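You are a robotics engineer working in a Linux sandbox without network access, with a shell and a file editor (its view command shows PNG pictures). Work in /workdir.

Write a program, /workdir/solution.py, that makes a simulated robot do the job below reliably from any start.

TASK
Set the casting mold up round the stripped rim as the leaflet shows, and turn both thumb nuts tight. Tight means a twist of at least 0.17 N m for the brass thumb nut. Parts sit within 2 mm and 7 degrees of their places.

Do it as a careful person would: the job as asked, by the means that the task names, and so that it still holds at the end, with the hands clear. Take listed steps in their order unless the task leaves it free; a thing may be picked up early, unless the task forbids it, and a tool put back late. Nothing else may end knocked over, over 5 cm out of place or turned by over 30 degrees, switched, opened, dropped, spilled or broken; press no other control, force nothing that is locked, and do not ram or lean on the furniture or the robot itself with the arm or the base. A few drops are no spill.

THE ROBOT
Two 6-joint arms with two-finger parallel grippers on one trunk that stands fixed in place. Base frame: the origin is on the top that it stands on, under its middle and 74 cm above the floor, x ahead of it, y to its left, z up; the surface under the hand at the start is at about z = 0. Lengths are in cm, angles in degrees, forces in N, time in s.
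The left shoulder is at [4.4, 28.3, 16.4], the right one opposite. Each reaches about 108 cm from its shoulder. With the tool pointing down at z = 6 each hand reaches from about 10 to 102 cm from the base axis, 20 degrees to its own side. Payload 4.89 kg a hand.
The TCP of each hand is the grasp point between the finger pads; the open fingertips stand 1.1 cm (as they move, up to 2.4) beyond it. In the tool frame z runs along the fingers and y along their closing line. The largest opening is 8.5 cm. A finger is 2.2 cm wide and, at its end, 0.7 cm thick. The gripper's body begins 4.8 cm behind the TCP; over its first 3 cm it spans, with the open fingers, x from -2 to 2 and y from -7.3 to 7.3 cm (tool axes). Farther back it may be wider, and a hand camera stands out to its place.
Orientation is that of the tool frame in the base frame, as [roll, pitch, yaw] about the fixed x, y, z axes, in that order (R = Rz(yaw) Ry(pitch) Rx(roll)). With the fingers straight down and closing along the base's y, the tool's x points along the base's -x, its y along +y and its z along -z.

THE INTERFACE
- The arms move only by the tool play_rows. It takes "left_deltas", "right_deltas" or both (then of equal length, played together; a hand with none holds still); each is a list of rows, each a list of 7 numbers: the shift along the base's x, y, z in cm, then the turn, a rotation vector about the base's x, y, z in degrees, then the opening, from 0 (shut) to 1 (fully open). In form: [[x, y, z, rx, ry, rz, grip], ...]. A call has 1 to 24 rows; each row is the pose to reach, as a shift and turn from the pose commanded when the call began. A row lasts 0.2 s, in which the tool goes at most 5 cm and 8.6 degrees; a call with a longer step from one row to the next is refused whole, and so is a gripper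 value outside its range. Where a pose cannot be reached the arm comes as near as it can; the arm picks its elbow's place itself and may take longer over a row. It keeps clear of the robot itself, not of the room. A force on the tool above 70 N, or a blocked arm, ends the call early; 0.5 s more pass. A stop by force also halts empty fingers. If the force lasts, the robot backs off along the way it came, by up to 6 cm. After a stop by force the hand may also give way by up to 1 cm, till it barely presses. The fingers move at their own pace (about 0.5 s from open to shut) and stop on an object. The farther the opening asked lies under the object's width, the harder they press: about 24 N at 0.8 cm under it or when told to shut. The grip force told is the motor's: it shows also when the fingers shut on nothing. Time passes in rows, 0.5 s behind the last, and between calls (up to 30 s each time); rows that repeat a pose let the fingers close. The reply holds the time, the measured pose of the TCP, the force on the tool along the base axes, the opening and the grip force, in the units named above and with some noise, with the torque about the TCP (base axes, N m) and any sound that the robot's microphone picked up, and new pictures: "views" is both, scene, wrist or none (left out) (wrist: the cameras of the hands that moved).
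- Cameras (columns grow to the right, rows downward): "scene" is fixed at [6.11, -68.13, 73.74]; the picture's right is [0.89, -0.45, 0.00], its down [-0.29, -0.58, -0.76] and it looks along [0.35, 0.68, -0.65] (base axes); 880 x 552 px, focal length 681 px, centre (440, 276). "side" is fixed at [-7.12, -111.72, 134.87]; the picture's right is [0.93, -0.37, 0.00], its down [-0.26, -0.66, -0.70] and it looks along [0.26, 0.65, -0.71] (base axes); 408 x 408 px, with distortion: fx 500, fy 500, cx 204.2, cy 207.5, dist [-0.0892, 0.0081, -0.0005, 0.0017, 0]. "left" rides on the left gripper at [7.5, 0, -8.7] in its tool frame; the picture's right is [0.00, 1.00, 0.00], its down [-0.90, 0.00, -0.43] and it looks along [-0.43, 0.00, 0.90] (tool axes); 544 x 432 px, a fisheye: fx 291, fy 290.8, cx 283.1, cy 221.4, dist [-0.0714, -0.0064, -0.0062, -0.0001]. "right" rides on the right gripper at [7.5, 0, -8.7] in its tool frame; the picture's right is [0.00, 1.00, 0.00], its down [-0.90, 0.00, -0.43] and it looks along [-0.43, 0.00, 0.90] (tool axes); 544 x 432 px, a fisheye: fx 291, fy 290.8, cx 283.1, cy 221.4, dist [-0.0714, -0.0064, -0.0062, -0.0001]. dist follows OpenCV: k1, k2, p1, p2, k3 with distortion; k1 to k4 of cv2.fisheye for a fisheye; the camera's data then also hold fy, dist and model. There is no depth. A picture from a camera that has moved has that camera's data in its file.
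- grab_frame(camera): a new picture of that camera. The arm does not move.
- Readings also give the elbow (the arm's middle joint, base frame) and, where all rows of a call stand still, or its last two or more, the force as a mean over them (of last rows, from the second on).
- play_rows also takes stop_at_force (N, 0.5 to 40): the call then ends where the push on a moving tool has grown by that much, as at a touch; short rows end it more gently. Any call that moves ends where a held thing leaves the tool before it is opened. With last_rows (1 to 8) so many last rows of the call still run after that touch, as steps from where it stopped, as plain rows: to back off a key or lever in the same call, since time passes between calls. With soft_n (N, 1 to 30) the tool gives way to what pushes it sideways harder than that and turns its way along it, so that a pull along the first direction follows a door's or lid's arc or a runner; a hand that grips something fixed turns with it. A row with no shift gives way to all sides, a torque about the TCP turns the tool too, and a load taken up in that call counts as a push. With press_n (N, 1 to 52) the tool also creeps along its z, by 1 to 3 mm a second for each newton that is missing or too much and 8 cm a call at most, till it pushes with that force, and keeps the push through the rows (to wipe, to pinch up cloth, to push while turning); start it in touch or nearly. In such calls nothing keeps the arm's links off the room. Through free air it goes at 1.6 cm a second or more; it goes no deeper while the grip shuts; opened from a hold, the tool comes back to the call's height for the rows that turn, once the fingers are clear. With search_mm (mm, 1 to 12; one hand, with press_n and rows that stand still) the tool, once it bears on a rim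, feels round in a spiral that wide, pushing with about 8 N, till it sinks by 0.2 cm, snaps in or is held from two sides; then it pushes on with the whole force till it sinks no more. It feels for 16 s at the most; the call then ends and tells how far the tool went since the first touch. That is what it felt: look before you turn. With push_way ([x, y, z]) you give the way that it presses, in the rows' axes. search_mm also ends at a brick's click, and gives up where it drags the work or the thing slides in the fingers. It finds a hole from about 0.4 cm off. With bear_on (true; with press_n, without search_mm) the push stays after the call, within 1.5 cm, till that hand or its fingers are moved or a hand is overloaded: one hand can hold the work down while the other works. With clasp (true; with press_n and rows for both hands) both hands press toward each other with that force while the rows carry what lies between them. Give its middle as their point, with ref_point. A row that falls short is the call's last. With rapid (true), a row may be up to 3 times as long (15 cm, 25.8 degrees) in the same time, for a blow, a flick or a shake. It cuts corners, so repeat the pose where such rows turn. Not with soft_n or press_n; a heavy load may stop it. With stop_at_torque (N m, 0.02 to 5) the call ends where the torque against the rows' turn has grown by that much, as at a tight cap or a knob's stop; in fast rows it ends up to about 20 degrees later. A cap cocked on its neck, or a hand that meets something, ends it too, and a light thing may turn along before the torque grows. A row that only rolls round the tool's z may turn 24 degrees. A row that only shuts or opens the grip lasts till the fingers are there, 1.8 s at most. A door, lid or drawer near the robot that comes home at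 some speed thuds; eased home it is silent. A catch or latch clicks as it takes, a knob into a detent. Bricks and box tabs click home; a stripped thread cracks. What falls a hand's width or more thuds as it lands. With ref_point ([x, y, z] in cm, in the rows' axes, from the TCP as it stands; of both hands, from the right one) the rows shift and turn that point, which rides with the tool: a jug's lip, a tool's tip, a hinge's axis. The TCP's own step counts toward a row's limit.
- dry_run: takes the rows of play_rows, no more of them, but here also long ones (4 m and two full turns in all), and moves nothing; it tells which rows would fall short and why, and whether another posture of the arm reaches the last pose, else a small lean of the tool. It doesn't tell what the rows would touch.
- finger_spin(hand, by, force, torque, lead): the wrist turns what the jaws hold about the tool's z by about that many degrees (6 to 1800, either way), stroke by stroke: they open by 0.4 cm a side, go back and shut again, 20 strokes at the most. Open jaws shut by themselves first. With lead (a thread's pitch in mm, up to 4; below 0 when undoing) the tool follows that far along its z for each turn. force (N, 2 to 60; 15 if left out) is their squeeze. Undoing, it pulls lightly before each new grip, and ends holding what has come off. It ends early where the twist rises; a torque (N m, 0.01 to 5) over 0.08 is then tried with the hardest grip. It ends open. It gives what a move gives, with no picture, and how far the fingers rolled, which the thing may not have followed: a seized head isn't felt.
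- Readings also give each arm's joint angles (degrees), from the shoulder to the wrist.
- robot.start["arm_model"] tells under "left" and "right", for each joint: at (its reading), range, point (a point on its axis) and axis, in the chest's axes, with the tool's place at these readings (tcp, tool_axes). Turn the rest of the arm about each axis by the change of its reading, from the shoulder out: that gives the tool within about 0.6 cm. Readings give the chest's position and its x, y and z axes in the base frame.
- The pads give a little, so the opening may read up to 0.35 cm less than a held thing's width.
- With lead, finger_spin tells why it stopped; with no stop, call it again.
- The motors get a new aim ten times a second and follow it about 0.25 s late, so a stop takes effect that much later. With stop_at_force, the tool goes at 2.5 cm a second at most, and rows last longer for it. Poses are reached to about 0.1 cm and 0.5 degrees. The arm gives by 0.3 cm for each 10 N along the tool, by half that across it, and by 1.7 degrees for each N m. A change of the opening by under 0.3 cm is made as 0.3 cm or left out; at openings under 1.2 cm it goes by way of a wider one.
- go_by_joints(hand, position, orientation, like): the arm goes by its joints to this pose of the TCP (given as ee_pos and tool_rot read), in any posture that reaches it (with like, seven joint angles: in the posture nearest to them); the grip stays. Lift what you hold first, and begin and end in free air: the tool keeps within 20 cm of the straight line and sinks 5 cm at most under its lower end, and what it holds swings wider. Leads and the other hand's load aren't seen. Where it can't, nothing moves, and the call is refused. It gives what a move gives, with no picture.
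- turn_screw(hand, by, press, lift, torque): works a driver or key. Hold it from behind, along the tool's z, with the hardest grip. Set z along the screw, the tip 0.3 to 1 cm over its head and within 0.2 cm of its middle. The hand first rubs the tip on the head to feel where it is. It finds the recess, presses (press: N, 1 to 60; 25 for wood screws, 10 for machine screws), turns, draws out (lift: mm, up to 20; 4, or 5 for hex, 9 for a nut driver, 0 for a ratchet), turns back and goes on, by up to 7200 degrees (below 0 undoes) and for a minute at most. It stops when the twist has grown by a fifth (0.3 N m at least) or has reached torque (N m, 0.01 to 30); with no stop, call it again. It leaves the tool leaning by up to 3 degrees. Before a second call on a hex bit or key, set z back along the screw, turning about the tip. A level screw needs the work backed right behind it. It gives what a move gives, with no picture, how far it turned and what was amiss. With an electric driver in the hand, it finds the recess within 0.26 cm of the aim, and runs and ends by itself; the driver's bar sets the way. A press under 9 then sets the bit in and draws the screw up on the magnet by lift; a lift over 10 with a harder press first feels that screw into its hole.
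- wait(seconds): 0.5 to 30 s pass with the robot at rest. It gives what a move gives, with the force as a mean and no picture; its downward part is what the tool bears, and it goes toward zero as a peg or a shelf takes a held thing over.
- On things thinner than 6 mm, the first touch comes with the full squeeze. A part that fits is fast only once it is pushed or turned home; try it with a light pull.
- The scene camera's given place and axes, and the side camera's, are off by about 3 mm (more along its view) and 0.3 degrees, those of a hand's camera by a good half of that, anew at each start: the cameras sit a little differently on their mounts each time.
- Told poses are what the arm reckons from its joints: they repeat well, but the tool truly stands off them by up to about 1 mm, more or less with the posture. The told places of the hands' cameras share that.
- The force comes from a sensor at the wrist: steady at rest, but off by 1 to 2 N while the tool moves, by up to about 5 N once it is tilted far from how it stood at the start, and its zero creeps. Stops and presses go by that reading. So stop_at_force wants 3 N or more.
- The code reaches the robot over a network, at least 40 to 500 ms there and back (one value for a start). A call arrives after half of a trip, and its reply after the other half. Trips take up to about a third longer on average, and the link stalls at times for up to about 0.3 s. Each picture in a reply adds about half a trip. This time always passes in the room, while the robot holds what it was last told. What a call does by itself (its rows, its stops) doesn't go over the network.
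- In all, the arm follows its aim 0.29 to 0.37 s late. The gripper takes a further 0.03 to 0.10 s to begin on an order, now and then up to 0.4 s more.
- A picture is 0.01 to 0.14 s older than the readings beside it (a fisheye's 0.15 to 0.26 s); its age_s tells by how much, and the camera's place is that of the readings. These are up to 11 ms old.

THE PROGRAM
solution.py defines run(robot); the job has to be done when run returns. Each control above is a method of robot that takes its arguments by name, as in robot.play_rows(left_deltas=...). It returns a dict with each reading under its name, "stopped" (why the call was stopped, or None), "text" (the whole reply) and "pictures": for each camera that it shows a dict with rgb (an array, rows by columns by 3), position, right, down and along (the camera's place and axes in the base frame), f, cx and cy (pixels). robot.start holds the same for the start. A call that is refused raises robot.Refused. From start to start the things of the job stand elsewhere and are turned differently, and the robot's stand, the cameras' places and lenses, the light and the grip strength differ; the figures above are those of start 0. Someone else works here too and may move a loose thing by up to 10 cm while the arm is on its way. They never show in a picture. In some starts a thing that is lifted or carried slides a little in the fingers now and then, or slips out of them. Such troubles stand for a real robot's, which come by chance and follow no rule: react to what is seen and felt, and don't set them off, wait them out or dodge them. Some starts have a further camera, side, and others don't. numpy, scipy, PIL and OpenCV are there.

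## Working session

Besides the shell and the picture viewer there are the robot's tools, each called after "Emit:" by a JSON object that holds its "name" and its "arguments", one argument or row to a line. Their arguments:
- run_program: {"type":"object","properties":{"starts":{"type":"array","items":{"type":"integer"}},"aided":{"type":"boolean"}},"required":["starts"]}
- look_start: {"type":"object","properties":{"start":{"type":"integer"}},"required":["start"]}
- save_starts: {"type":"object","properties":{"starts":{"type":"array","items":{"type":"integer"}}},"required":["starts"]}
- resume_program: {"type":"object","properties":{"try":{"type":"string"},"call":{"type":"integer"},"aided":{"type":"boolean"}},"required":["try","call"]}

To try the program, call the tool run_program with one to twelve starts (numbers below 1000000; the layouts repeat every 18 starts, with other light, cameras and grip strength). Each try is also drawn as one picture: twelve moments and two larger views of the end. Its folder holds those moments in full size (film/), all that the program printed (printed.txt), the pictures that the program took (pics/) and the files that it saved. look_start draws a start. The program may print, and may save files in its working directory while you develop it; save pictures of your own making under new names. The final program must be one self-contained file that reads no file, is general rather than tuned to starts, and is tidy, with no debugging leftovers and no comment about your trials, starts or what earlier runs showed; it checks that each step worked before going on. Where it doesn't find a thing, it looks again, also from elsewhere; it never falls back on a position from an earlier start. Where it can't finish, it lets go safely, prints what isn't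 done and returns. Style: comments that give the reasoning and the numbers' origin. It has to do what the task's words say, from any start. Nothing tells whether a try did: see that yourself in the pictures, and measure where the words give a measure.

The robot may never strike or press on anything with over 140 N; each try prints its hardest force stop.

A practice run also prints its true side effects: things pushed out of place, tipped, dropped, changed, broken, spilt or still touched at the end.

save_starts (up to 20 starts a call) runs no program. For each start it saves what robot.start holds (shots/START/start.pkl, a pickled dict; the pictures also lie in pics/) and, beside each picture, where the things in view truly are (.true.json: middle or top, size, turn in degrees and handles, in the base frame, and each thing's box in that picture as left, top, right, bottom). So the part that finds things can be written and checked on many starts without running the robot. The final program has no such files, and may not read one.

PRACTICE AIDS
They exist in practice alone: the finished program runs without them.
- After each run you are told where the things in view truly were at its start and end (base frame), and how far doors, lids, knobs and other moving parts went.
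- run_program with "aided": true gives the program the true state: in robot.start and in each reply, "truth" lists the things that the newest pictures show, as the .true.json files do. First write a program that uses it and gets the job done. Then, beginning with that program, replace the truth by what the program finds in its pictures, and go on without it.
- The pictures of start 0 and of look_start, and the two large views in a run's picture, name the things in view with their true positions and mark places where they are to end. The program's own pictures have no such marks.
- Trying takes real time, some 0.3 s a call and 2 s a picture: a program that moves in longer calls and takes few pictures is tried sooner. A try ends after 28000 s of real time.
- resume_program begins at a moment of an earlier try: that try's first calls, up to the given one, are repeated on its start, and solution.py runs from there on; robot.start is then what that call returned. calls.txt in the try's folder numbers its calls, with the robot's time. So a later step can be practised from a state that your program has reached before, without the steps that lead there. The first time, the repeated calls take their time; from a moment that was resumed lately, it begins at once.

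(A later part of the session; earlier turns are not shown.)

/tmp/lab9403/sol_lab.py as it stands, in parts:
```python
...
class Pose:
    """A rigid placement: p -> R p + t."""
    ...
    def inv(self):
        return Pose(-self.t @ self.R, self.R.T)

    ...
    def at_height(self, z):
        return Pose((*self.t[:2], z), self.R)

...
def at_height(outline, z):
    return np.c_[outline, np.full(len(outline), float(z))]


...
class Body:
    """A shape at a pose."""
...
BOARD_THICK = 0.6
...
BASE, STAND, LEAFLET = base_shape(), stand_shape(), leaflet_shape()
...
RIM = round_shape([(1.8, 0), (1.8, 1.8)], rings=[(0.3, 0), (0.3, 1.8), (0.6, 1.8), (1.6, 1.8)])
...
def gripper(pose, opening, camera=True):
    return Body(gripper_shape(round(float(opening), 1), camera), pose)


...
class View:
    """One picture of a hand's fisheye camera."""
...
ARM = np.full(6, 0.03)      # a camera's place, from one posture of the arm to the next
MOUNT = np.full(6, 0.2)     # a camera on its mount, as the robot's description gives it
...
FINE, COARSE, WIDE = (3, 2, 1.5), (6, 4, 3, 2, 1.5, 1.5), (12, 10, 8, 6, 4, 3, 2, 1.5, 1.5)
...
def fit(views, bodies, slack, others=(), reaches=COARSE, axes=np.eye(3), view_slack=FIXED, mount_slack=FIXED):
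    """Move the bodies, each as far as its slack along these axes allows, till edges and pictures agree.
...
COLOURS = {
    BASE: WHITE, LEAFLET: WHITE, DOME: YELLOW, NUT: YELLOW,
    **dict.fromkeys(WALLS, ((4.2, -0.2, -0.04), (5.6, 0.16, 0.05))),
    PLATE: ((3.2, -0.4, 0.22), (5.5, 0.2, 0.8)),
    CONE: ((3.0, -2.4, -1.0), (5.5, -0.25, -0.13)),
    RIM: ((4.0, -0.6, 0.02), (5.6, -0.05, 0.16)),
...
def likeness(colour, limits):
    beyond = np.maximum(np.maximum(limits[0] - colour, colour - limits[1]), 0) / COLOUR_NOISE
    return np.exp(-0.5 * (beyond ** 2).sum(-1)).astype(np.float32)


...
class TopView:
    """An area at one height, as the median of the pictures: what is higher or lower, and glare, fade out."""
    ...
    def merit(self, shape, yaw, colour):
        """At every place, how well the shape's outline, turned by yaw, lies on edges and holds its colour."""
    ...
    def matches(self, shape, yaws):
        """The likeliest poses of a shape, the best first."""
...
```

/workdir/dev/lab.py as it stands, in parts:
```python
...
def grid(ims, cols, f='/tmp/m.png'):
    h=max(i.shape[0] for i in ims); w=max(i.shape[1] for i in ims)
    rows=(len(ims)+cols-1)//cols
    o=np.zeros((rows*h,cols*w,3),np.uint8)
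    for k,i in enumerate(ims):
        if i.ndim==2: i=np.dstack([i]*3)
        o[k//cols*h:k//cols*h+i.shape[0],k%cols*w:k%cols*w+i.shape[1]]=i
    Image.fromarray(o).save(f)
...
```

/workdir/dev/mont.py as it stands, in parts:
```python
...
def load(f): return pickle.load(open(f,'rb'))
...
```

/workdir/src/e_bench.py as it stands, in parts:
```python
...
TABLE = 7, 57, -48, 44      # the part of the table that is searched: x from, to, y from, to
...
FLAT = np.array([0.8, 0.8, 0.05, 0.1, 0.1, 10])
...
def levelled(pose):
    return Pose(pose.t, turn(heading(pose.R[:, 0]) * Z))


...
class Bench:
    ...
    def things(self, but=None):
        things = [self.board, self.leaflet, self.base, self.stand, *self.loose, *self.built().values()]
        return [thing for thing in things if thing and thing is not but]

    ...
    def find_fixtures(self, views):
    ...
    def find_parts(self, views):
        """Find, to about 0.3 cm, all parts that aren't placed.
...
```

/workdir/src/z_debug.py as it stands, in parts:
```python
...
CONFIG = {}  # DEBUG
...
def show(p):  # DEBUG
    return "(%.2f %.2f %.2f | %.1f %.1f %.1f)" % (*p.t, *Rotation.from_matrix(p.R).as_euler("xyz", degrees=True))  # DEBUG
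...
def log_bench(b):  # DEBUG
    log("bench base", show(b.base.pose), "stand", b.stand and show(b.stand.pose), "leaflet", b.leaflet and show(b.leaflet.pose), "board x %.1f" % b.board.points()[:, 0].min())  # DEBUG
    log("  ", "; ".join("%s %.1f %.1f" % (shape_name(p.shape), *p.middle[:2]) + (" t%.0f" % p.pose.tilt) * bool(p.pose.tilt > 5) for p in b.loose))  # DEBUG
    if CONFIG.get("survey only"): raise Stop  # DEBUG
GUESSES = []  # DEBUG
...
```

View /workdir/runs/034_start111/film.png

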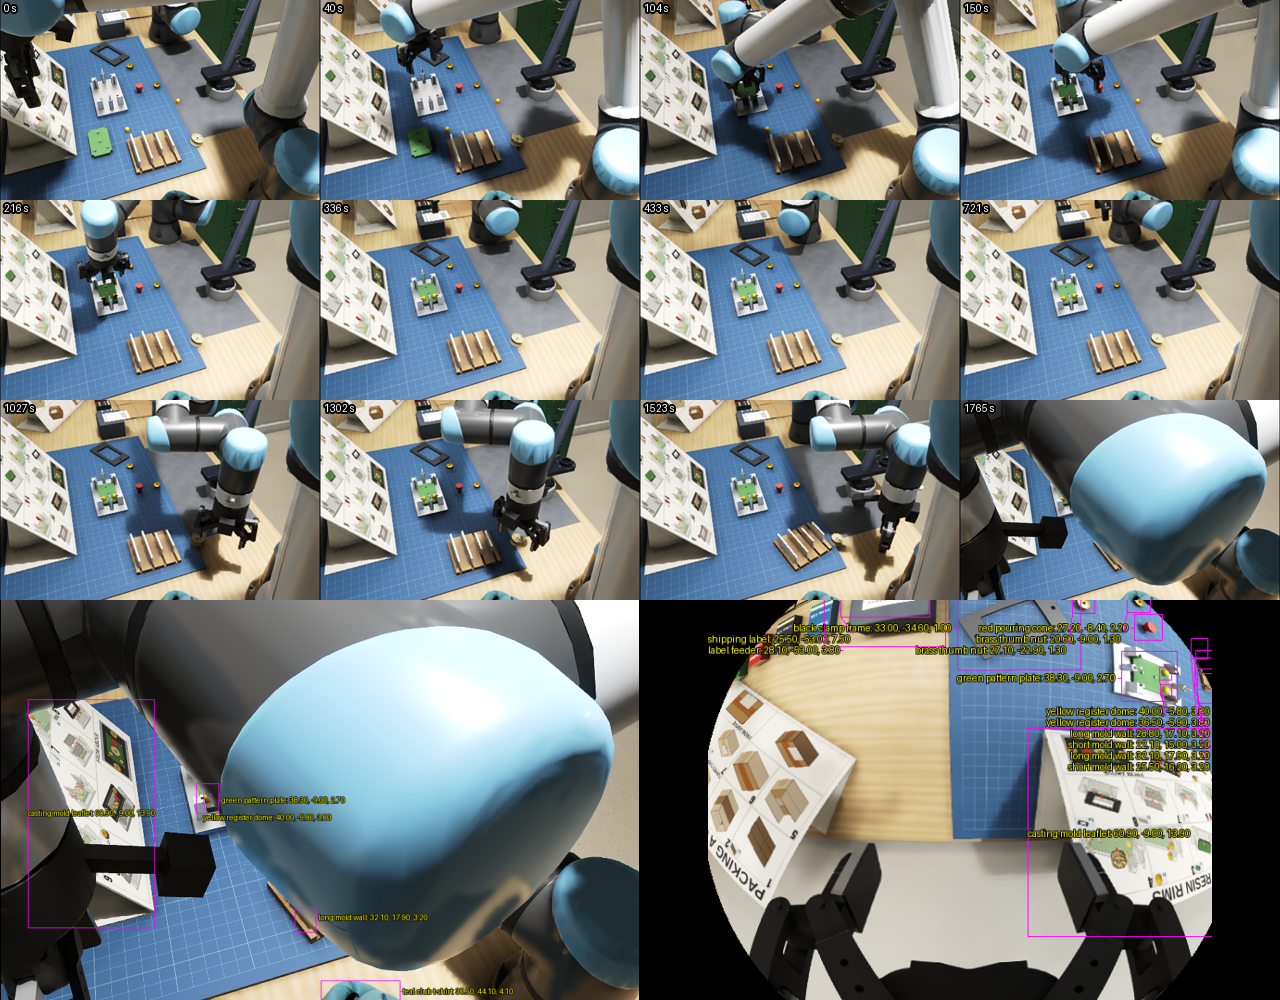

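```bash
cd /workdir; ls runs/034_start111 runs/034_start111/pics | head -40; ls runs/034_start111/pics | wc -l; head -5 runs/034_start111/calls.txt | cut -c1-300; cat dev/lab.py
```

```text
runs/034_start111:
calls.txt
film
film.png
pics
printed.txt
solution.py

runs/034_start111/pics:
000_left.json
000_left.png
000_right.json
000_right.png
000_scene.json
000_scene.png
000_side.json
000_side.png
006_left.json
006_left.png
009_left.json
009_left.png
011_left.json
011_left.png
013_left.json
013_left.png
016_left.json
016_left.png
018_left.json
018_left.png
020_left.json
020_left.png
023_left.json
023_left.png
026_left.json
026_left.png
028_left.json
028_left.png
031_left.json
031_left.png
033_left.json
502
1 5.2 s play_rows
2 8.5 s play_rows
3 9.4 s play_rows
4 9.5 s dry_run
5 11.6 s play_rows
import sys, pickle, glob, types, os
os.environ["OMP_NUM_THREADS"]=os.environ["OPENBLAS_NUM_THREADS"]="1"
sys.path.insert(0,'/workdir/dev')
from PIL import Image
_src=''.join(open(f).read() for f in sorted(glob.glob('/workdir/src/[a-y]_*.py')))+open('/workdir/src/z_debug.py').read()
os.makedirs("/tmp/lab%d"%os.getpid(),exist_ok=True); open("/tmp/lab%d/sol_lab.py"%os.getpid(),"w").write(_src); sys.path.insert(0,"/tmp/lab%d"%os.getpid())
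from sol_lab import *
import sol_lab as S
def lv(run,n):
    d=pickle.load(open('/workdir/runs/%s/v%03d.pkl'%(run,n),'rb'))
    t,R=d['told']
    pic=dict(rgb=d['rgb'],position=t,right=R[:,0],down=R[:,1],along=R[:,2],f=d['focal'][0],fy=d['focal'][1],cx=d['centre'][0],cy=d['centre'][1],dist=d['bend'][:4][::-1])
    v=View(pic,Pose(*d['mount']),[gripper(Pose(t,R),o,False) for o,t,R in d['grippers']][0]); v.truth=d['truth']; v.hand=d['hand']; v.number=n; v.raw=d
    return v
def grid(ims, cols, f='/tmp/m.png'):
    h=max(i.shape[0] for i in ims); w=max(i.shape[1] for i in ims)
    rows=(len(ims)+cols-1)//cols
    o=np.zeros((rows*h,cols*w,3),np.uint8)
    for k,i in enumerate(ims):
        if i.ndim==2: i=np.dstack([i]*3)
        o[k//cols*h:k//cols*h+i.shape[0],k%cols*w:k%cols*w+i.shape[1]]=i
    Image.fromarray(o).save(f)
def shot(v,P,half,out=360,bodies=(),others=(),gamma=0.7):
    q=v.project(np.array(P,float)); k=2*half/out
    M=np.array([[k,0,q[0]-half],[0,k,q[1]-half]])
    im=cv2.warpAffine(v.image,M,(out,out),flags=cv2.INTER_CUBIC|cv2.WARP_INVERSE_MAP)
    im=np.ascontiguousarray((255*(np.clip(im,0,255)/255)**gamma).astype(np.uint8))
    for b in bodies:
        p,px,n=v.edges(b,[o for o in (*bodies,*others) if o is not b])
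        if len(p)<1: continue
        off,st=v.nearest_edge(px,n,1.5)
        for a,o,s in zip(px,off,st):
            cv2.circle(im,tuple(((a-q+half)/k).round().astype(int).tolist()),1,(0,255,0) if abs(o)<0.8 and s>2.5 else (255,0,255),-1)
    cv2.putText(im,str(getattr(v,'number','')),(3,14),0,0.5,(255,255,255),1)
    return im

NAMES = {'green pattern plate': 'PLATE', 'stripped master rim': 'RIM', 'red pouring cone': 'CONE', 'yellow register dome': 'DOME', 'long mold wall': 'LONG_WALL',
        'short mold wall': 'SHORT_WALL', 'black clamp frame': 'FRAME', 'brass thumb nut': 'NUT', 'mold base': 'BASE', 'slotted wall stand': 'STAND'}
def survey(start, run='006'):
    vs=[]; truth=[]
    for k in range(3):
        for h in ('left','right'):
            d=pickle.load(open('/workdir/runs/%s_start%d/s%d_%s.pkl'%(run,start,k,h),'rb'))
            r=d['reading'] if 'reading' in d else d
            g=[gripper(Pose(r[n+'_ee_pos'],Rotation.from_euler('xyz',r[n+'_tool_rot'],degrees=True).as_matrix()),r[n+'_width'],False) for n in (h,)][0]
            vs.append(View(d,Pose(),g)); vs[-1].hand=h
            for t in d['truth']:
                if not any(t['name']==u['name'] and np.linalg.norm(np.array(t['centre'])-u['centre'])<0.5 for u in truth): truth.append(t)
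    return vs,truth
```

```bash
cd /workdir; cat runs/034_start111/pics/006_left.json; echo; python3 - <<'E'
import json,glob,numpy as np
for f in sorted(glob.glob('/workdir/runs/034_start111/pics/*.json'))[4:]:
    d=json.load(open(f)); print(f.split('/')[-1][:-5], np.round(d['position'],0), end=' | ')
E
```

```text
{"position": [32.44, 22.01, 37.72], "right": [-0.0005, 1.0, 0.0005], "down": [0.9027, 0.0003, 0.4305], "along": [0.4305, 0.0006, -0.9027], "f": 291.0, "cx": 283.1, "cy": 221.4, "fy": 290.8, "dist": [-0.0714, -0.0064, -0.0062, -0.0001], "model": "fisheye", "age_s": 0.203}
006_left [32. 22. 38.] | 009_left [20. 12. 38.] | 011_left [30.  2. 38.] | 013_left [ 20. -10.  38.] | 016_left [ 32. -16.  38.] | 018_left [ 28. -32.  38.] | 020_left [ 20. -24.  38.] | 023_left [30. -9. 24.] | 026_left [ 33. -15.  24.] | 028_left [34. -2. 24.] | 031_left [ 38. -11.  25.] | 033_left [46.  1. 22.] | 037_left [54. 12. 23.] | 039_left [44.  9. 20.] | 042_left [42. 19. 20.] | 049_left [38. -2. 18.] | 057_left [45. -2. 20.] | 060_left [ 38. -10.  20.] | 062_left [31. -2. 20.] | 064_left [26. 12. 20.] | 067_left [36.  7. 20.] | 069_left [40. 17. 20.] | 078_left [ 36. -12.  16.] | 084_left [ 42. -16.  20.] | 086_left [40. -5. 20.] | 088_left [30. -9. 20.] | 091_left [ 15. -10.  20.] | 093_left [16.  1. 20.] | 095_left [ 6.  0. 20.] | 102_left [32.  1. 16.] | 108_left [39.  4. 20.] | 110_left [37. -6. 20.] | 113_left [26. -3. 20.] | 121_right [31. -9. 24.] | 124_right [33. -3. 24.] | 126_right [ 34. -16.  24.] | 128_right [38. -7. 26.] | 132_right [ 47. -19.  22.] | 134_right [ 29. -52.  20.] | 137_right [ 38. -47.  20.] | 139_right [ 42. -58.  20.] | 142_right [ 30. -54.  20.] | 144_right [ 39. -48.  20.] | 146_right [ 32. -40.  20.] | 151_right [27. 26. 34.] | 153_right [15. 16.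 34.] | 155_right [25.  6. 34.] | 157_right [15. -6. 34.] | 159_right [ 27. -12.  34.] | 162_right [ 22. -28.  34.] | 164_right [ 15. -20.  34.] | 169_right [35. 18. 34.] | 171_right [23.  8. 34.] | 173_right [33. -2. 34.] | 175_right [ 23. -14.  34.] | 177_right [ 34. -20.  34.] | 179_right [ 30. -36.  34.] | 181_right [ 23. -28.  34.] | 185_right [ 40. -37.  20.] | 187_right [ 43. -47.  20.] | 189_right [ 33. -49.  20.] | 192_right [ 47. -59.  20.] | 194_right [ 57. -54.  21.] | 196_right [ 52. -46.  19.] | 199_right [ 64. -48.  20.] | 201_right [ 56. -55.  20.] | 203_right [ 50. -47.  20.] | 208_right [32. 22. 38.] | 210_right [20. 12. 38.] | 212_right [30.  2. 38.] | 214_right [ 20. -10.  38.] | 216_right [ 32. -16.  38.] | 218_right [ 28. -32.  38.] | 220_right [ 20. -24.  38.] | 225_right [26. 26. 34.] | 227_right [14. 16. 34.] | 229_right [24.  6. 34.] | 231_right [14. -6. 34.] | 233_right [ 26. -12.  34.] | 235_right [ 22. -28.  34.] | 237_right [ 14. -20.  34.] | 242_right [34. 18. 34.] | 244_right [22.  8. 34.] | 246_right [32. -2. 34.] | 248_right [ 22. -14.  34.] | 250_right [ 34. -20.  34.] | 252_right [ 30. -36.  34.] | 254_right [ 22. -28.  34.] | 259_right [32. 22. 38.] | 261_right [21. 12. 38.] | 263_right [31.  2. 38.] | 265_right [ 21. -10.  38.] | 267_right [ 33. -16.  38.] | 269_right [ 29. -32.  38.] | 271_right [ 21. -24.  38.] | 274_right [ 34. -38.  20.] | 276_right [ 33. -48.  20.] | 278_right [ 25. -47.  20.] | 280_right [ 34. -40.  20.] | 282_right [ 33. -48.  20.] | 284_right [ 42. -43.  20.] | 289_right [26. 26. 34.] | 291_right [14. 16. 34.] | 293_right [24.  6. 34.] | 295_right [14. -6. 34.] | 297_right [ 26. -12.  34.] | 299_right [ 22. -28.  34.] | 301_right [ 14. -20.  34.] | 306_right [14. 24. 20.] | 311_right [17. 25. 20.] | 317_right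 [15. 16. 20.] | 321_right [16. 24. 20.] | 326_right [20. 25. 20.] | 331_right [27. 25. 20.] | 336_right [34. 18. 34.] | 338_right [22.  8. 34.] | 340_right [32. -2. 34.] | 342_right [ 22. -14.  34.] | 344_right [ 34. -20.  34.] | 346_right [ 30. -36.  34.] | 348_right [ 22. -28.  34.] | 353_right [32. 22. 38.] | 355_right [20. 12. 38.] | 357_right [30.  2. 38.] | 359_right [ 20. -10.  38.] | 361_right [ 32. -16.  38.] | 363_right [ 28. -32.  38.] | 365_right [ 20. -24.  38.] | 368_right [ 36. -38.  20.] | 370_right [ 35. -48.  20.] | 372_right [ 25. -47.  20.] | 374_right [ 36. -60.  20.] | 376_right [ 47. -58.  20.] | 378_right [ 44. -48.  20.] | 380_right [ 36. -55.  20.] | 382_right [ 47. -58.  20.] | 385_right [ 43. -68.  20.] | 387_right [ 51. -56.  20.] | 389_right [ 61. -53.  20.] | 391_right [ 57. -44.  20.] | 396_right [26. 26. 34.] | 398_right [14. 16. 34.] | 401_right [24.  6. 34.] | 403_right [14. -6. 34.] | 405_right [ 26. -12.  34.] | 407_right [ 22. -28.  34.] | 409_right [ 14. -20.  34.] | 412_right [12. 23. 20.] | 417_right [17. 22. 20.] | 422_right [10. 20. 20.] | 426_right [12. 23. 20.] | 431_right [20. 22. 20.] | 435_right [23. 27. 20.] | 439_right [34. 18. 34.] | 441_right [22.  8. 34.] | 443_right [32. -2. 34.] | 445_right [ 22. -14.  34.] | 447_right [ 34. -20.  34.] | 449_right [ 30. -36.  34.] | 451_right [ 22. -28.  34.] | 456_right [32. 22. 38.] | 458_right [20. 12. 38.] | 460_right [31.  2. 38.] | 462_right [ 20. -10.  38.] | 464_right [ 32. -16.  38.] | 466_right [ 28. -32.  38.] | 468_right [ 20. -24.  38.] | 470_right [33.  3. 20.] | 472_right [35. 14. 20.] | 474_right [24. 14. 20.] | 477_right [29.  4. 20.] | 479_right [34. 14. 20.] | 481_right [43.  8. 20.] | 483_right [26.  6. 22.] | 485_right [26. 17. 22.] | 487_right [16. 16. 22.] | 496_right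 [16. 13. 21.] | 498_right [25. 18. 21.] | 501_right [19. 27. 22.] | 516_right [23. 29. 21.] | 518_right [25. 18. 21.] | 520_right [14. 18. 21.] | 522_right [21.  9. 21.] | 524_right [25. 19. 21.] | 526_right [14. 21. 21.] | 536_right [30. 14. 21.] | 538_right [20. 17. 21.] | 540_right [18.  6. 21.] | 542_right [15.  8. 20.] | 544_right [17. 18. 20.] | 546_right [27. 15. 20.] | 548_right [18.  7. 20.] | 550_right [17. 18. 20.] | 552_right [ 7. 16. 20.] | 555_right [23.  8. 23.] | 557_right [27. 18. 23.] | 559_right [36. 13. 23.] | 563_right [26. 26. 34.] | 565_right [14. 16. 34.] | 567_right [24.  6. 34.] | 569_right [14. -6. 34.] | 571_right [ 26. -12.  34.] | 573_right [ 22. -28.  34.] | 575_right [ 15. -20.  34.] | 579_right [14. 22. 20.] | 585_right [17. 24. 20.] | 590_right [10. 22. 20.] | 593_right [14. 22. 20.] | 598_right [18. 21. 20.] | 603_right [11. 19. 20.] | 606_right [13. 22. 20.] | 611_right [20. 21. 20.] | 615_right [24. 27. 20.] | 664_right [24. 28. 20.] | 669_right [20. 22. 20.] | 672_right [14. 22. 20.] | 676_right [16. 23. 20.] | 681_right [18. 21. 20.] | 686_right [12. 17. 20.] | 734_right [17. 23. 20.] | 739_right [18. 21. 20.] | 743_right [ 8. 22. 20.] | 747_right [12. 22. 20.] | 751_right [19. 27. 20.] | 753_right [20. 26. 20.] | 756_right [ 9. 27. 20.] | 758_right [16. 35. 20.] | 762_right [11. 32. 20.] | 766_right [21. 23. 20.] | 771_right [19. 22. 20.] | 776_right [14. 17. 20.] | 780_right [35. 18. 34.] | 782_right [23.  8. 34.] | 784_right [32. -2. 34.] | 786_right [ 22. -14.  34.] | 788_right [ 34. -20.  34.] | 790_right [ 31. -36.  34.] | 792_right [ 22. -28.  34.] | 795_right [ 40. -37.  20.] | 797_right [ 43. -48.  20.] | 799_right [ 33. -49.  20.] | 801_right [ 48. -59.  20.] | 803_right [ 57. -55.  20.] | 805_right [ 52. -46.  20.] | 807_right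 [ 65. -48.  20.] | 809_right [ 57. -55.  20.] | 811_right [ 51. -47.  20.] | 
```

View /workdir/runs/034_start111/pics/009_left.png

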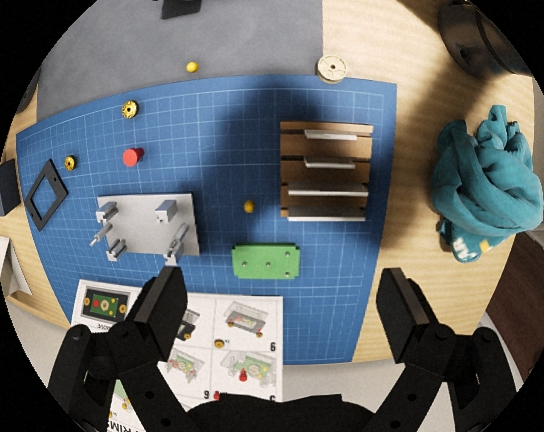

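```bash
cd /workdir; cat >> dev/lab.py <<'E'

import json
_CAM = Pose((7.5, 0, -8.75), np.array([[0, 1, 0], [-np.cos(np.radians(25.4)), 0, -np.sin(np.radians(25.4))], [-np.sin(np.radians(25.4)), 0, np.cos(np.radians(25.4))]]).T)
def pv(run, name, mount=Pose(), width=8.53):
    """a view from the pics/ folder of any try"""
    d = json.load(open('/workdir/runs/%s/pics/%s.json' % (run, name))); d['rgb'] = np.array(Image.open('/workdir/runs/%s/pics/%s.png' % (run, name)).convert('RGB'))
    axes = Rotation.from_matrix(np.array([d["right"], d["down"], d["along"]]).T).as_matrix()
    v = View(d, mount, gripper(Pose(d['position'], axes) @ _CAM.inv(), width, False)); v.number = int(name[:3]); v.hand = name[4:]
    return v
def names(run):
    return [f.split('/')[-1][:-5] for f in sorted(glob.glob('/workdir/runs/%s/pics/*.json' % run)) if not f.split('/')[-1].startswith('000')]
def calib(views, bench):
    base, others, mount = Body(BASE, bench.base.pose), bench.things(bench.base), Pose()
    for k in range(1, 6):
        for v in views[:k]: v.pose = v.told @ mount
        base.pose = levelled(base.pose).at_height(BOARD_THICK)
        mount = mount @ fit(views[:k], [base], [FLAT * (1, 1, 0.02, 1, 1, 1)], others, WIDE, view_slack=ARM, mount_slack=MOUNT)
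    return mount
def first_survey(run):
    """bench with fixtures, calibrated survey views, mount"""
    ns = names(run); views = [pv(run, n) for n in ns[:7]]; b = Bench(); b.find_fixtures(views)
    mount = calib([pv(run, n) for n in ns[7:12]], b)
    for v in views: v.pose = v.told @ mount
    b.find_fixtures(views)
    return b, views, mount
E
cat > dev/m01.py <<'E'
from lab import *
CONFIG['keep']=1
b,views,mount=first_survey('034_start111'); print(show(mount))
b.find_parts(views); log_bench(b)
for g in GUESSES:
    if g[-1].shape is RIM: print(np.round(g[:3],2), g[3:5], show(g[-1].pose))
top=TopView(views,TABLE,1.8,0.2)
col=likeness(top.colour,COLOURS[RIM])*top.seen
m=top.merit(RIM,0,col)
for p in top.matches(RIM,[0])[:10]:
    i,j=int(round((p.t[1]-TABLE[2])/0.2)),int(round((p.t[0]-TABLE[0])/0.2)); print(p.t.round(1), m[i,j].round(2))
i,j=int((17.9+48)/0.2),int((16.9-7)/0.2); print(top.colour[i-6:i+7:3,j-6:j+7:3].round(2).reshape(-1,3)); print(m[i-5:i+6,j-5:j+6].max())
grid([np.uint8(np.clip(np.exp(top.colour[...,0]),0,255)),np.uint8(255*col),np.uint8(np.clip(m*600,0,255))],3)
E
cd dev; python3 m01.py
```

```text
(0.13 -0.17 0.14 | -0.0 -0.2 -0.0)
bench base (38.17 -9.09 0.60 | -0.0 -0.0 -90.5) stand (30.25 17.48 0.59 | 0.0 -0.0 89.8) leaflet (51.40 -9.20 0.60 | 0.0 0.0 0.0) board x 17.6
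   LONG_WALL 35.3 17.4; LONG_WALL 32.0 17.4; SHORT_WALL 28.6 17.4; SHORT_WALL 25.2 17.5; PLATE 44.3 9.4; FRAME 32.8 -34.7; CONE 27.1 -8.4; RIM 38.3 -47.9 t105; NUT 26.9 -22.9; NUT 20.5 -9.0; DOME 16.0 0.3; DOME 35.4 7.4
[0.74 0.44 0.6 ] (np.int64(0), False) (26.86 21.74 3.86 | 170.4 -0.6 -0.0)
[0.8  0.4  0.61] (np.int64(0), True) (26.87 21.62 3.79 | 180.0 -0.0 -0.1)
[1.15 0.68 0.88] (np.int64(1), False) (16.97 17.70 0.07 | -3.1 2.5 -0.1)
[1.25 0.68 0.89] (np.int64(1), True) (16.98 17.74 0.03 | -0.0 0.0 -0.0)
[0.54 0.42 0.24] (np.int64(0), False) (21.09 -8.80 0.85 | 0.3 -13.5 -0.1)
[0.71 0.46 0.25] (np.int64(0), True) (21.07 -8.85 0.60 | -0.0 -0.0 -0.0)
[1.07 0.57 1.  ] (np.int64(1), False) (39.38 -48.41 1.48 | -171.4 -74.7 169.0)
[1.06 0.46 1.  ] (np.int64(0), True) (39.55 -49.06 1.81 | -90.0 -87.7 87.2)
[1.06 0.56 1.  ] (np.int64(0), False) (39.15 -47.98 2.40 | 105.4 2.9 -92.8)
[0.99 0.39 1.  ] (np.int64(0), True) (39.05 -47.54 1.80 | 90.0 2.6 -90.6)
[0.96 0.47 1.  ] (np.int64(2), False) (38.44 -46.08 4.76 | 171.4 -69.1 -177.5)
[1.02 0.43 0.99] (np.int64(0), True) (38.39 -47.02 1.81 | 89.9 -86.7 -118.7)
[1.05 0.55 0.99] (np.int64(2), False) (40.06 -47.44 5.09 | -110.8 -11.9 91.6)
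[0.99 0.45 0.88] (np.int64(0), True) (39.85 -46.20 1.76 | -90.0 -12.7 84.1)
[1.07 0.58 0.99] (np.int64(2), False) (39.96 -47.25 5.23 | -172.0 71.3 3.5)
[1.02 0.46 0.92] (np.int64(0), True) (39.84 -46.18 1.80 | -89.9 87.3 83.7)
[0.55 0.43 0.04] (np.int64(0), True) (20.11 24.63 2.41 | 180.0 -0.0 0.0)
[0.63 0.45 0.18] (np.int64(0), True) (21.50 24.86 2.40 | -179.2 -90.0 178.2)
[0.61 0.44 0.15] (np.int64(0), True) (21.18 25.23 2.41 | -179.4 -90.0 -152.8)
[0.55 0.37 0.16] (np.int64(0), True) (20.93 25.77 2.40 | 4.2 -90.0 46.9)
[0.65 0.41 0.28] (np.int64(0), True) (20.43 24.70 2.40 | -3.2 -90.0 -79.4)
[0.5  0.3  0.21] (np.int64(0), True) (20.67 24.42 2.41 | 2.6 -90.0 -66.6)
[0.56 0.37 0.19] (np.int64(0), True) (20.98 24.50 2.40 | 8.7 -90.0 -54.5)
[0.67 0.48 0.19] (np.int64(0), True) (21.46 24.88 2.41 | -1.3 -90.0 2.2)
[0.56 0.37 0.18] (np.int64(0), True) (19.55 24.75 2.38 | -3.9 -90.0 -138.4)
[0.51 0.35 0.12] (np.int64(0), True) (20.96 25.67 2.41 | 176.9 -90.0 -111.4)
[0.67 0.41 0.31] (np.int64(0), True) (19.68 24.78 2.38 | 179.4 -90.0 91.6)
[0.52 0.31 0.22] (np.int64(0), True) (20.23 24.37 2.41 | 5.7 -90.0 -77.1)
[0.57 0.34 0.26] (np.int64(0), True) (21.05 24.83 2.40 | 5.1 -90.0 -45.3)
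[0.48 0.34 0.08] (np.int64(0), True) (20.12 24.92 2.40 | -180.0 -0.0 -73.7)
[0.85 0.45 0.8 ] (np.int64(2), False) (19.59 25.72 7.16 | 28.5 -28.2 96.1)
[0.84 0.45 0.79] (np.int64(2), False) (19.64 25.03 8.15 | 123.0 -15.4 116.0)
[0.8  0.42 0.75] (np.int64(2), False) (20.32 24.72 8.04 | 104.2 -2.6 166.3)
[0.67 0.43 0.29] (np.int64(0), True) (20.48 26.61 2.38 | -90.0 -2.7 177.5)
[0.85 0.43 0.84] (np.int64(2), False) (19.79 24.64 8.80 | 97.1 -9.7 157.1)
[0.55 0.31 0.29] (np.int64(0), True) (19.55 24.96 2.37 | 90.0 -9.8 159.6)
[0.77 0.42 0.7 ] (np.int64(2), False) (20.69 24.91 8.98 | 33.8 -16.7 -17.7)
[0.51 0.41 0.  ] (np.int64(0), True) (19.89 -40.95 2.42 | -180.0 0.0 0.0)
[0.65 0.55 0.  ] (np.int64(0), True) (21.29 -40.18 2.37 | 179.6 -90.0 -179.3)
[0.47 0.36 0.02] (np.int64(0), True) (20.68 -40.42 2.37 | 177.8 -90.0 -143.5)
[0.49 0.38 0.03] (np.int64(0), True) (19.19 -41.52 2.38 | 9.4 -90.0 -148.2)
[0.46 0.32 0.08] (np.int64(0), True) (19.78 -40.28 2.38 | 0.8 -90.0 87.7)
[0.44 0.31 0.07] (np.int64(0), True) (19.75 -40.17 2.38 | -165.9 -90.0 -103.3)
[0.55 0.39 0.12] (np.int64(0), True) (20.91 -42.35 2.39 | -5.2 -90.0 -15.4)
[0.69 0.59 0.  ] (np.int64(0), True) (19.66 -40.27 2.38 | 177.2 -90.0 8.3)
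[0.5  0.38 0.02] (np.int64(0), True) (19.25 -41.62 2.38 | 176.2 -90.0 41.2)
[0.52 0.38 0.07] (np.int64(0), True) (20.18 -40.00 2.40 | -1.0 -90.0 63.3)
[0.48 0.34 0.07] (np.int64(0), True) (20.01 -40.18 2.40 | 4.5 -90.0 75.3)
[0.46 0.32 0.07] (np.int64(0), True) (19.56 -40.34 2.39 | 9.1 -90.0 96.1)
[0.61 0.45 0.13] (np.int64(0), True) (20.98 -42.35 2.40 | -5.5 -90.0 -12.8)
[0.52 0.41 0.03] (np.int64(0), True) (19.79 -40.94 2.41 | -180.0 0.0 -73.7)
[0.91 0.44 0.96] (np.int64(2), False) (20.63 -40.46 13.10 | -121.5 36.1 111.1)
[0.5  0.39 0.03] (np.int64(0), True) (19.17 -41.48 2.35 | 90.0 40.5 130.5)
[0.94 0.47 0.93] (np.int64(2), False) (20.06 -40.64 13.89 | 180.0 3.6 167.1)
[0.56 0.46 0.01] (np.int64(0), True) (19.78 -40.66 2.41 | 180.0 0.0 167.0)
[0.86 0.38 0.96] (np.int64(2), False) (19.94 -41.85 11.95 | 54.1 -12.6 175.0)
[0.95 0.49 0.93] (np.int64(2), False) (20.06 -40.64 13.91 | -179.8 3.8 163.8)
[0.56 0.45 0.  ] (np.int64(0), True) (19.78 -40.66 2.41 | 180.0 0.0 163.7)
[0.82 0.36 0.93] (np.int64(2), False) (20.36 -42.29 11.54 | -1.0 -37.8 -42.3)
[0.66 0.46 0.21] (np.int64(0), True) (55.16 -42.53 2.40 | 180.0 -0.0 -0.0)
[0.71 0.44 0.34] (np.int64(0), True) (55.50 -42.21 2.39 | -9.7 -90.0 29.4)
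[0.78 0.5  0.36] (np.int64(0), True) (54.03 -42.99 2.38 | 179.6 -90.0 30.6)
[0.69 0.44 0.28] (np.int64(0), True) (54.61 -41.50 2.40 | 174.8 -90.0 -104.4)
[0.7  0.43 0.35] (np.int64(0), True) (54.59 -41.82 2.42 | 4.6 -90.0 76.3)
[0.69 0.41 0.34] (np.int64(0), True) (54.90 -43.20 2.39 | -1.0 -90.0 -57.2)
[0.67 0.42 0.3 ] (np.int64(0), True) (55.03 -42.86 2.41 | -0.2 -90.0 -30.3)
[0.76 0.5  0.32] (np.int64(0), True) (53.76 -42.44 2.36 | 177.6 -90.0 7.2)
[0.79 0.51 0.36] (np.int64(0), True) (53.99 -42.97 2.39 | -179.9 -90.0 28.8)
[0.68 0.45 0.27] (np.int64(0), True) (54.84 -41.54 2.40 | 1.3 -90.0 56.5)
[0.74 0.44 0.4 ] (np.int64(0), True) (54.69 -42.10 2.41 | -176.6 -90.0 -99.6)
[0.69 0.43 0.31] (np.int64(0), True) (54.77 -43.04 2.39 | 0.1 -90.0 -59.0)
[0.67 0.42 0.3 ] (np.int64(0), True) (55.07 -42.82 2.37 | 175.4 -90.0 162.5)
[0.63 0.44 0.2 ] (np.int64(0), True) (55.04 -42.73 2.40 | -180.0 -0.0 -73.7)
[0.93 0.44 0.98] (np.int64(2), False) (54.95 -43.33 10.90 | 8.3 21.6 137.3)
[0.63 0.44 0.17] (np.int64(0), True) (55.05 -42.69 2.39 | -180.0 0.0 135.7)
[0.94 0.45 0.99] (np.int64(2), False) (55.07 -43.46 10.34 | -10.9 -3.2 12.8)
[0.64 0.43 0.23] (np.int64(0), True) (54.97 -42.70 2.40 | 180.0 0.0 12.5)
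[0.95 0.46 0.99] (np.int64(2), False) (55.11 -43.50 10.20 | -9.9 2.6 24.1)
[0.62 0.41 0.22] (np.int64(0), True) (54.96 -42.71 2.40 | 180.0 0.0 24.4)
[0.97 0.48 0.99] (np.int64(2), False) (55.23 -43.59 10.16 | -14.5 -8.3 -32.8)
[0.64 0.43 0.23] (np.int64(0), True) (55.02 -42.71 2.39 | 180.0 -0.0 -33.9)
[0.97 0.47 0.99] (np.int64(2), False) (56.49 -43.35 10.81 | -173.3 19.6 123.5)
[0.67 0.41 0.32] (np.int64(0), True) (56.97 -43.48 2.37 | 180.0 0.0 122.3)
[0.55 0.42 0.06] (np.int64(1), True) (56.73 -42.54 1.77 | -180.0 0.0 122.3)
[0.68 0.44 0.22] (np.int64(0), True) (40.06 39.49 -0.01 | -0.0 0.0 0.0)
[0.66 0.43 0.26] (np.int64(0), True) (39.45 39.25 1.79 | 178.7 -90.0 3.6)
[0.65 0.42 0.25] (np.int64(0), True) (39.48 39.19 1.80 | -180.0 -90.0 30.5)
[0.62 0.42 0.2 ] (np.int64(0), True) (40.46 40.38 1.80 | 173.8 -90.0 -101.1)
[0.64 0.44 0.21] (np.int64(0), True) (40.01 40.72 1.81 | -2.1 -90.0 96.7)
[0.66 0.46 0.18] (np.int64(0), True) (40.62 38.89 1.80 | -6.6 -90.0 -40.0)
[0.69 0.49 0.19] (np.int64(0), True) (39.34 39.97 1.78 | -3.6 -90.0 160.6)
[0.69 0.46 0.27] (np.int64(0), True) (41.16 39.18 1.80 | -177.0 -90.0 170.3)
[0.65 0.43 0.25] (np.int64(0), True) (39.42 39.07 1.81 | -178.1 -90.0 27.5)
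[0.63 0.43 0.21] (np.int64(0), True) (40.52 40.38 1.80 | 174.2 -90.0 -102.8)
[0.66 0.45 0.21] (np.int64(0), True) (40.01 40.67 1.80 | 176.4 -90.0 -79.7)
[0.62 0.43 0.18] (np.int64(0), True) (40.62 38.84 1.80 | 176.3 -90.0 134.1)
[0.68 0.48 0.19] (np.int64(0), True) (39.32 39.96 1.79 | -3.1 -90.0 159.4)
[0.65 0.43 0.2 ] (np.int64(0), True) (40.11 39.48 -0.02 | -0.0 -0.0 -73.7)
[0.84 0.58 0.52] (np.int64(2), False) (40.63 38.50 5.48 | 80.4 29.8 -132.5)
[0.61 0.44 0.14] (np.int64(0), True) (39.07 39.48 1.80 | -90.0 30.1 -113.8)
[0.86 0.6  0.52] (np.int64(2), False) (39.42 40.29 5.30 | 114.0 -5.4 48.5)
[0.68 0.48 0.21] (np.int64(0), True) (40.64 39.04 1.81 | -90.0 -6.0 48.4)
[0.79 0.51 0.57] (np.int64(2), False) (39.92 39.91 4.30 | -37.8 32.0 -70.9)
[0.87 0.6  0.54] (np.int64(2), False) (40.45 38.07 6.57 | 69.2 55.5 -149.8)
[0.66 0.44 0.26] (np.int64(0), True) (39.53 39.33 1.78 | -90.0 57.3 -135.0)
[0.77 0.42 0.71] (np.int64(2), False) (39.86 37.94 5.36 | -33.0 4.3 -49.0)
[27.  21.4  0. ] 0.5
[17.2 17.6  0. ] 0.49
[20.6 -9.   0. ] 0.44
[11.2 31.6  0. ] 0.39
[28.8 27.8  0. ] 0.36
[ 15.8 -36.2   0. ] 0.34
[27.2 13.4  0. ] 0.34
[34.2 13.6  0. ] 0.32
[33.8 21.8  0. ] 0.32
[53.8 -8.6  0. ] 0.31
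[[ 5.2  -0.26  0.06]
 [ 5.41 -0.18  0.04]
 [ 5.45 -0.17  0.03]
 [ 4.53 -0.39  0.09]
 [ 4.47 -0.46  0.1 ]
 [ 5.4  -0.18  0.04]
 [ 5.12 -0.27  0.06]
 [ 5.42 -0.2   0.03]
 [ 5.44 -0.16  0.03]
 [ 4.57 -0.35  0.08]
 [ 5.41 -0.18  0.03]
 [ 5.41 -0.17  0.04]
 [ 5.27 -0.26  0.06]
 [ 5.37 -0.22  0.04]
 [ 5.41 -0.17  0.03]
 [ 5.28 -0.23  0.05]
 [ 5.41 -0.18  0.03]
 [ 4.97 -0.29  0.05]
 [ 5.38 -0.2   0.05]
 [ 5.3  -0.22  0.04]
 [ 5.06 -0.33  0.07]
 [ 5.43 -0.19  0.03]
 [ 5.4  -0.18  0.03]
 [ 5.39 -0.19  0.04]
 [ 5.33 -0.19  0.04]]
0.49480838
```

```bash
cd /workdir/dev; cat > m02.py <<'E'
from lab import *
run='034_start111'
ns=[n for n in names(run) if int(n[:3]) in (306,311,317,321,326,331,412,417,422,483,485,487)]
grid([pv(run,n).image.astype(np.uint8)[::1,::1] for n in ns],4)
im=Image.open('/tmp/m.png'); im.resize((1632,972)).save('/tmp/m.png')
E
python3 m02.py
```

```text
(no output)
```

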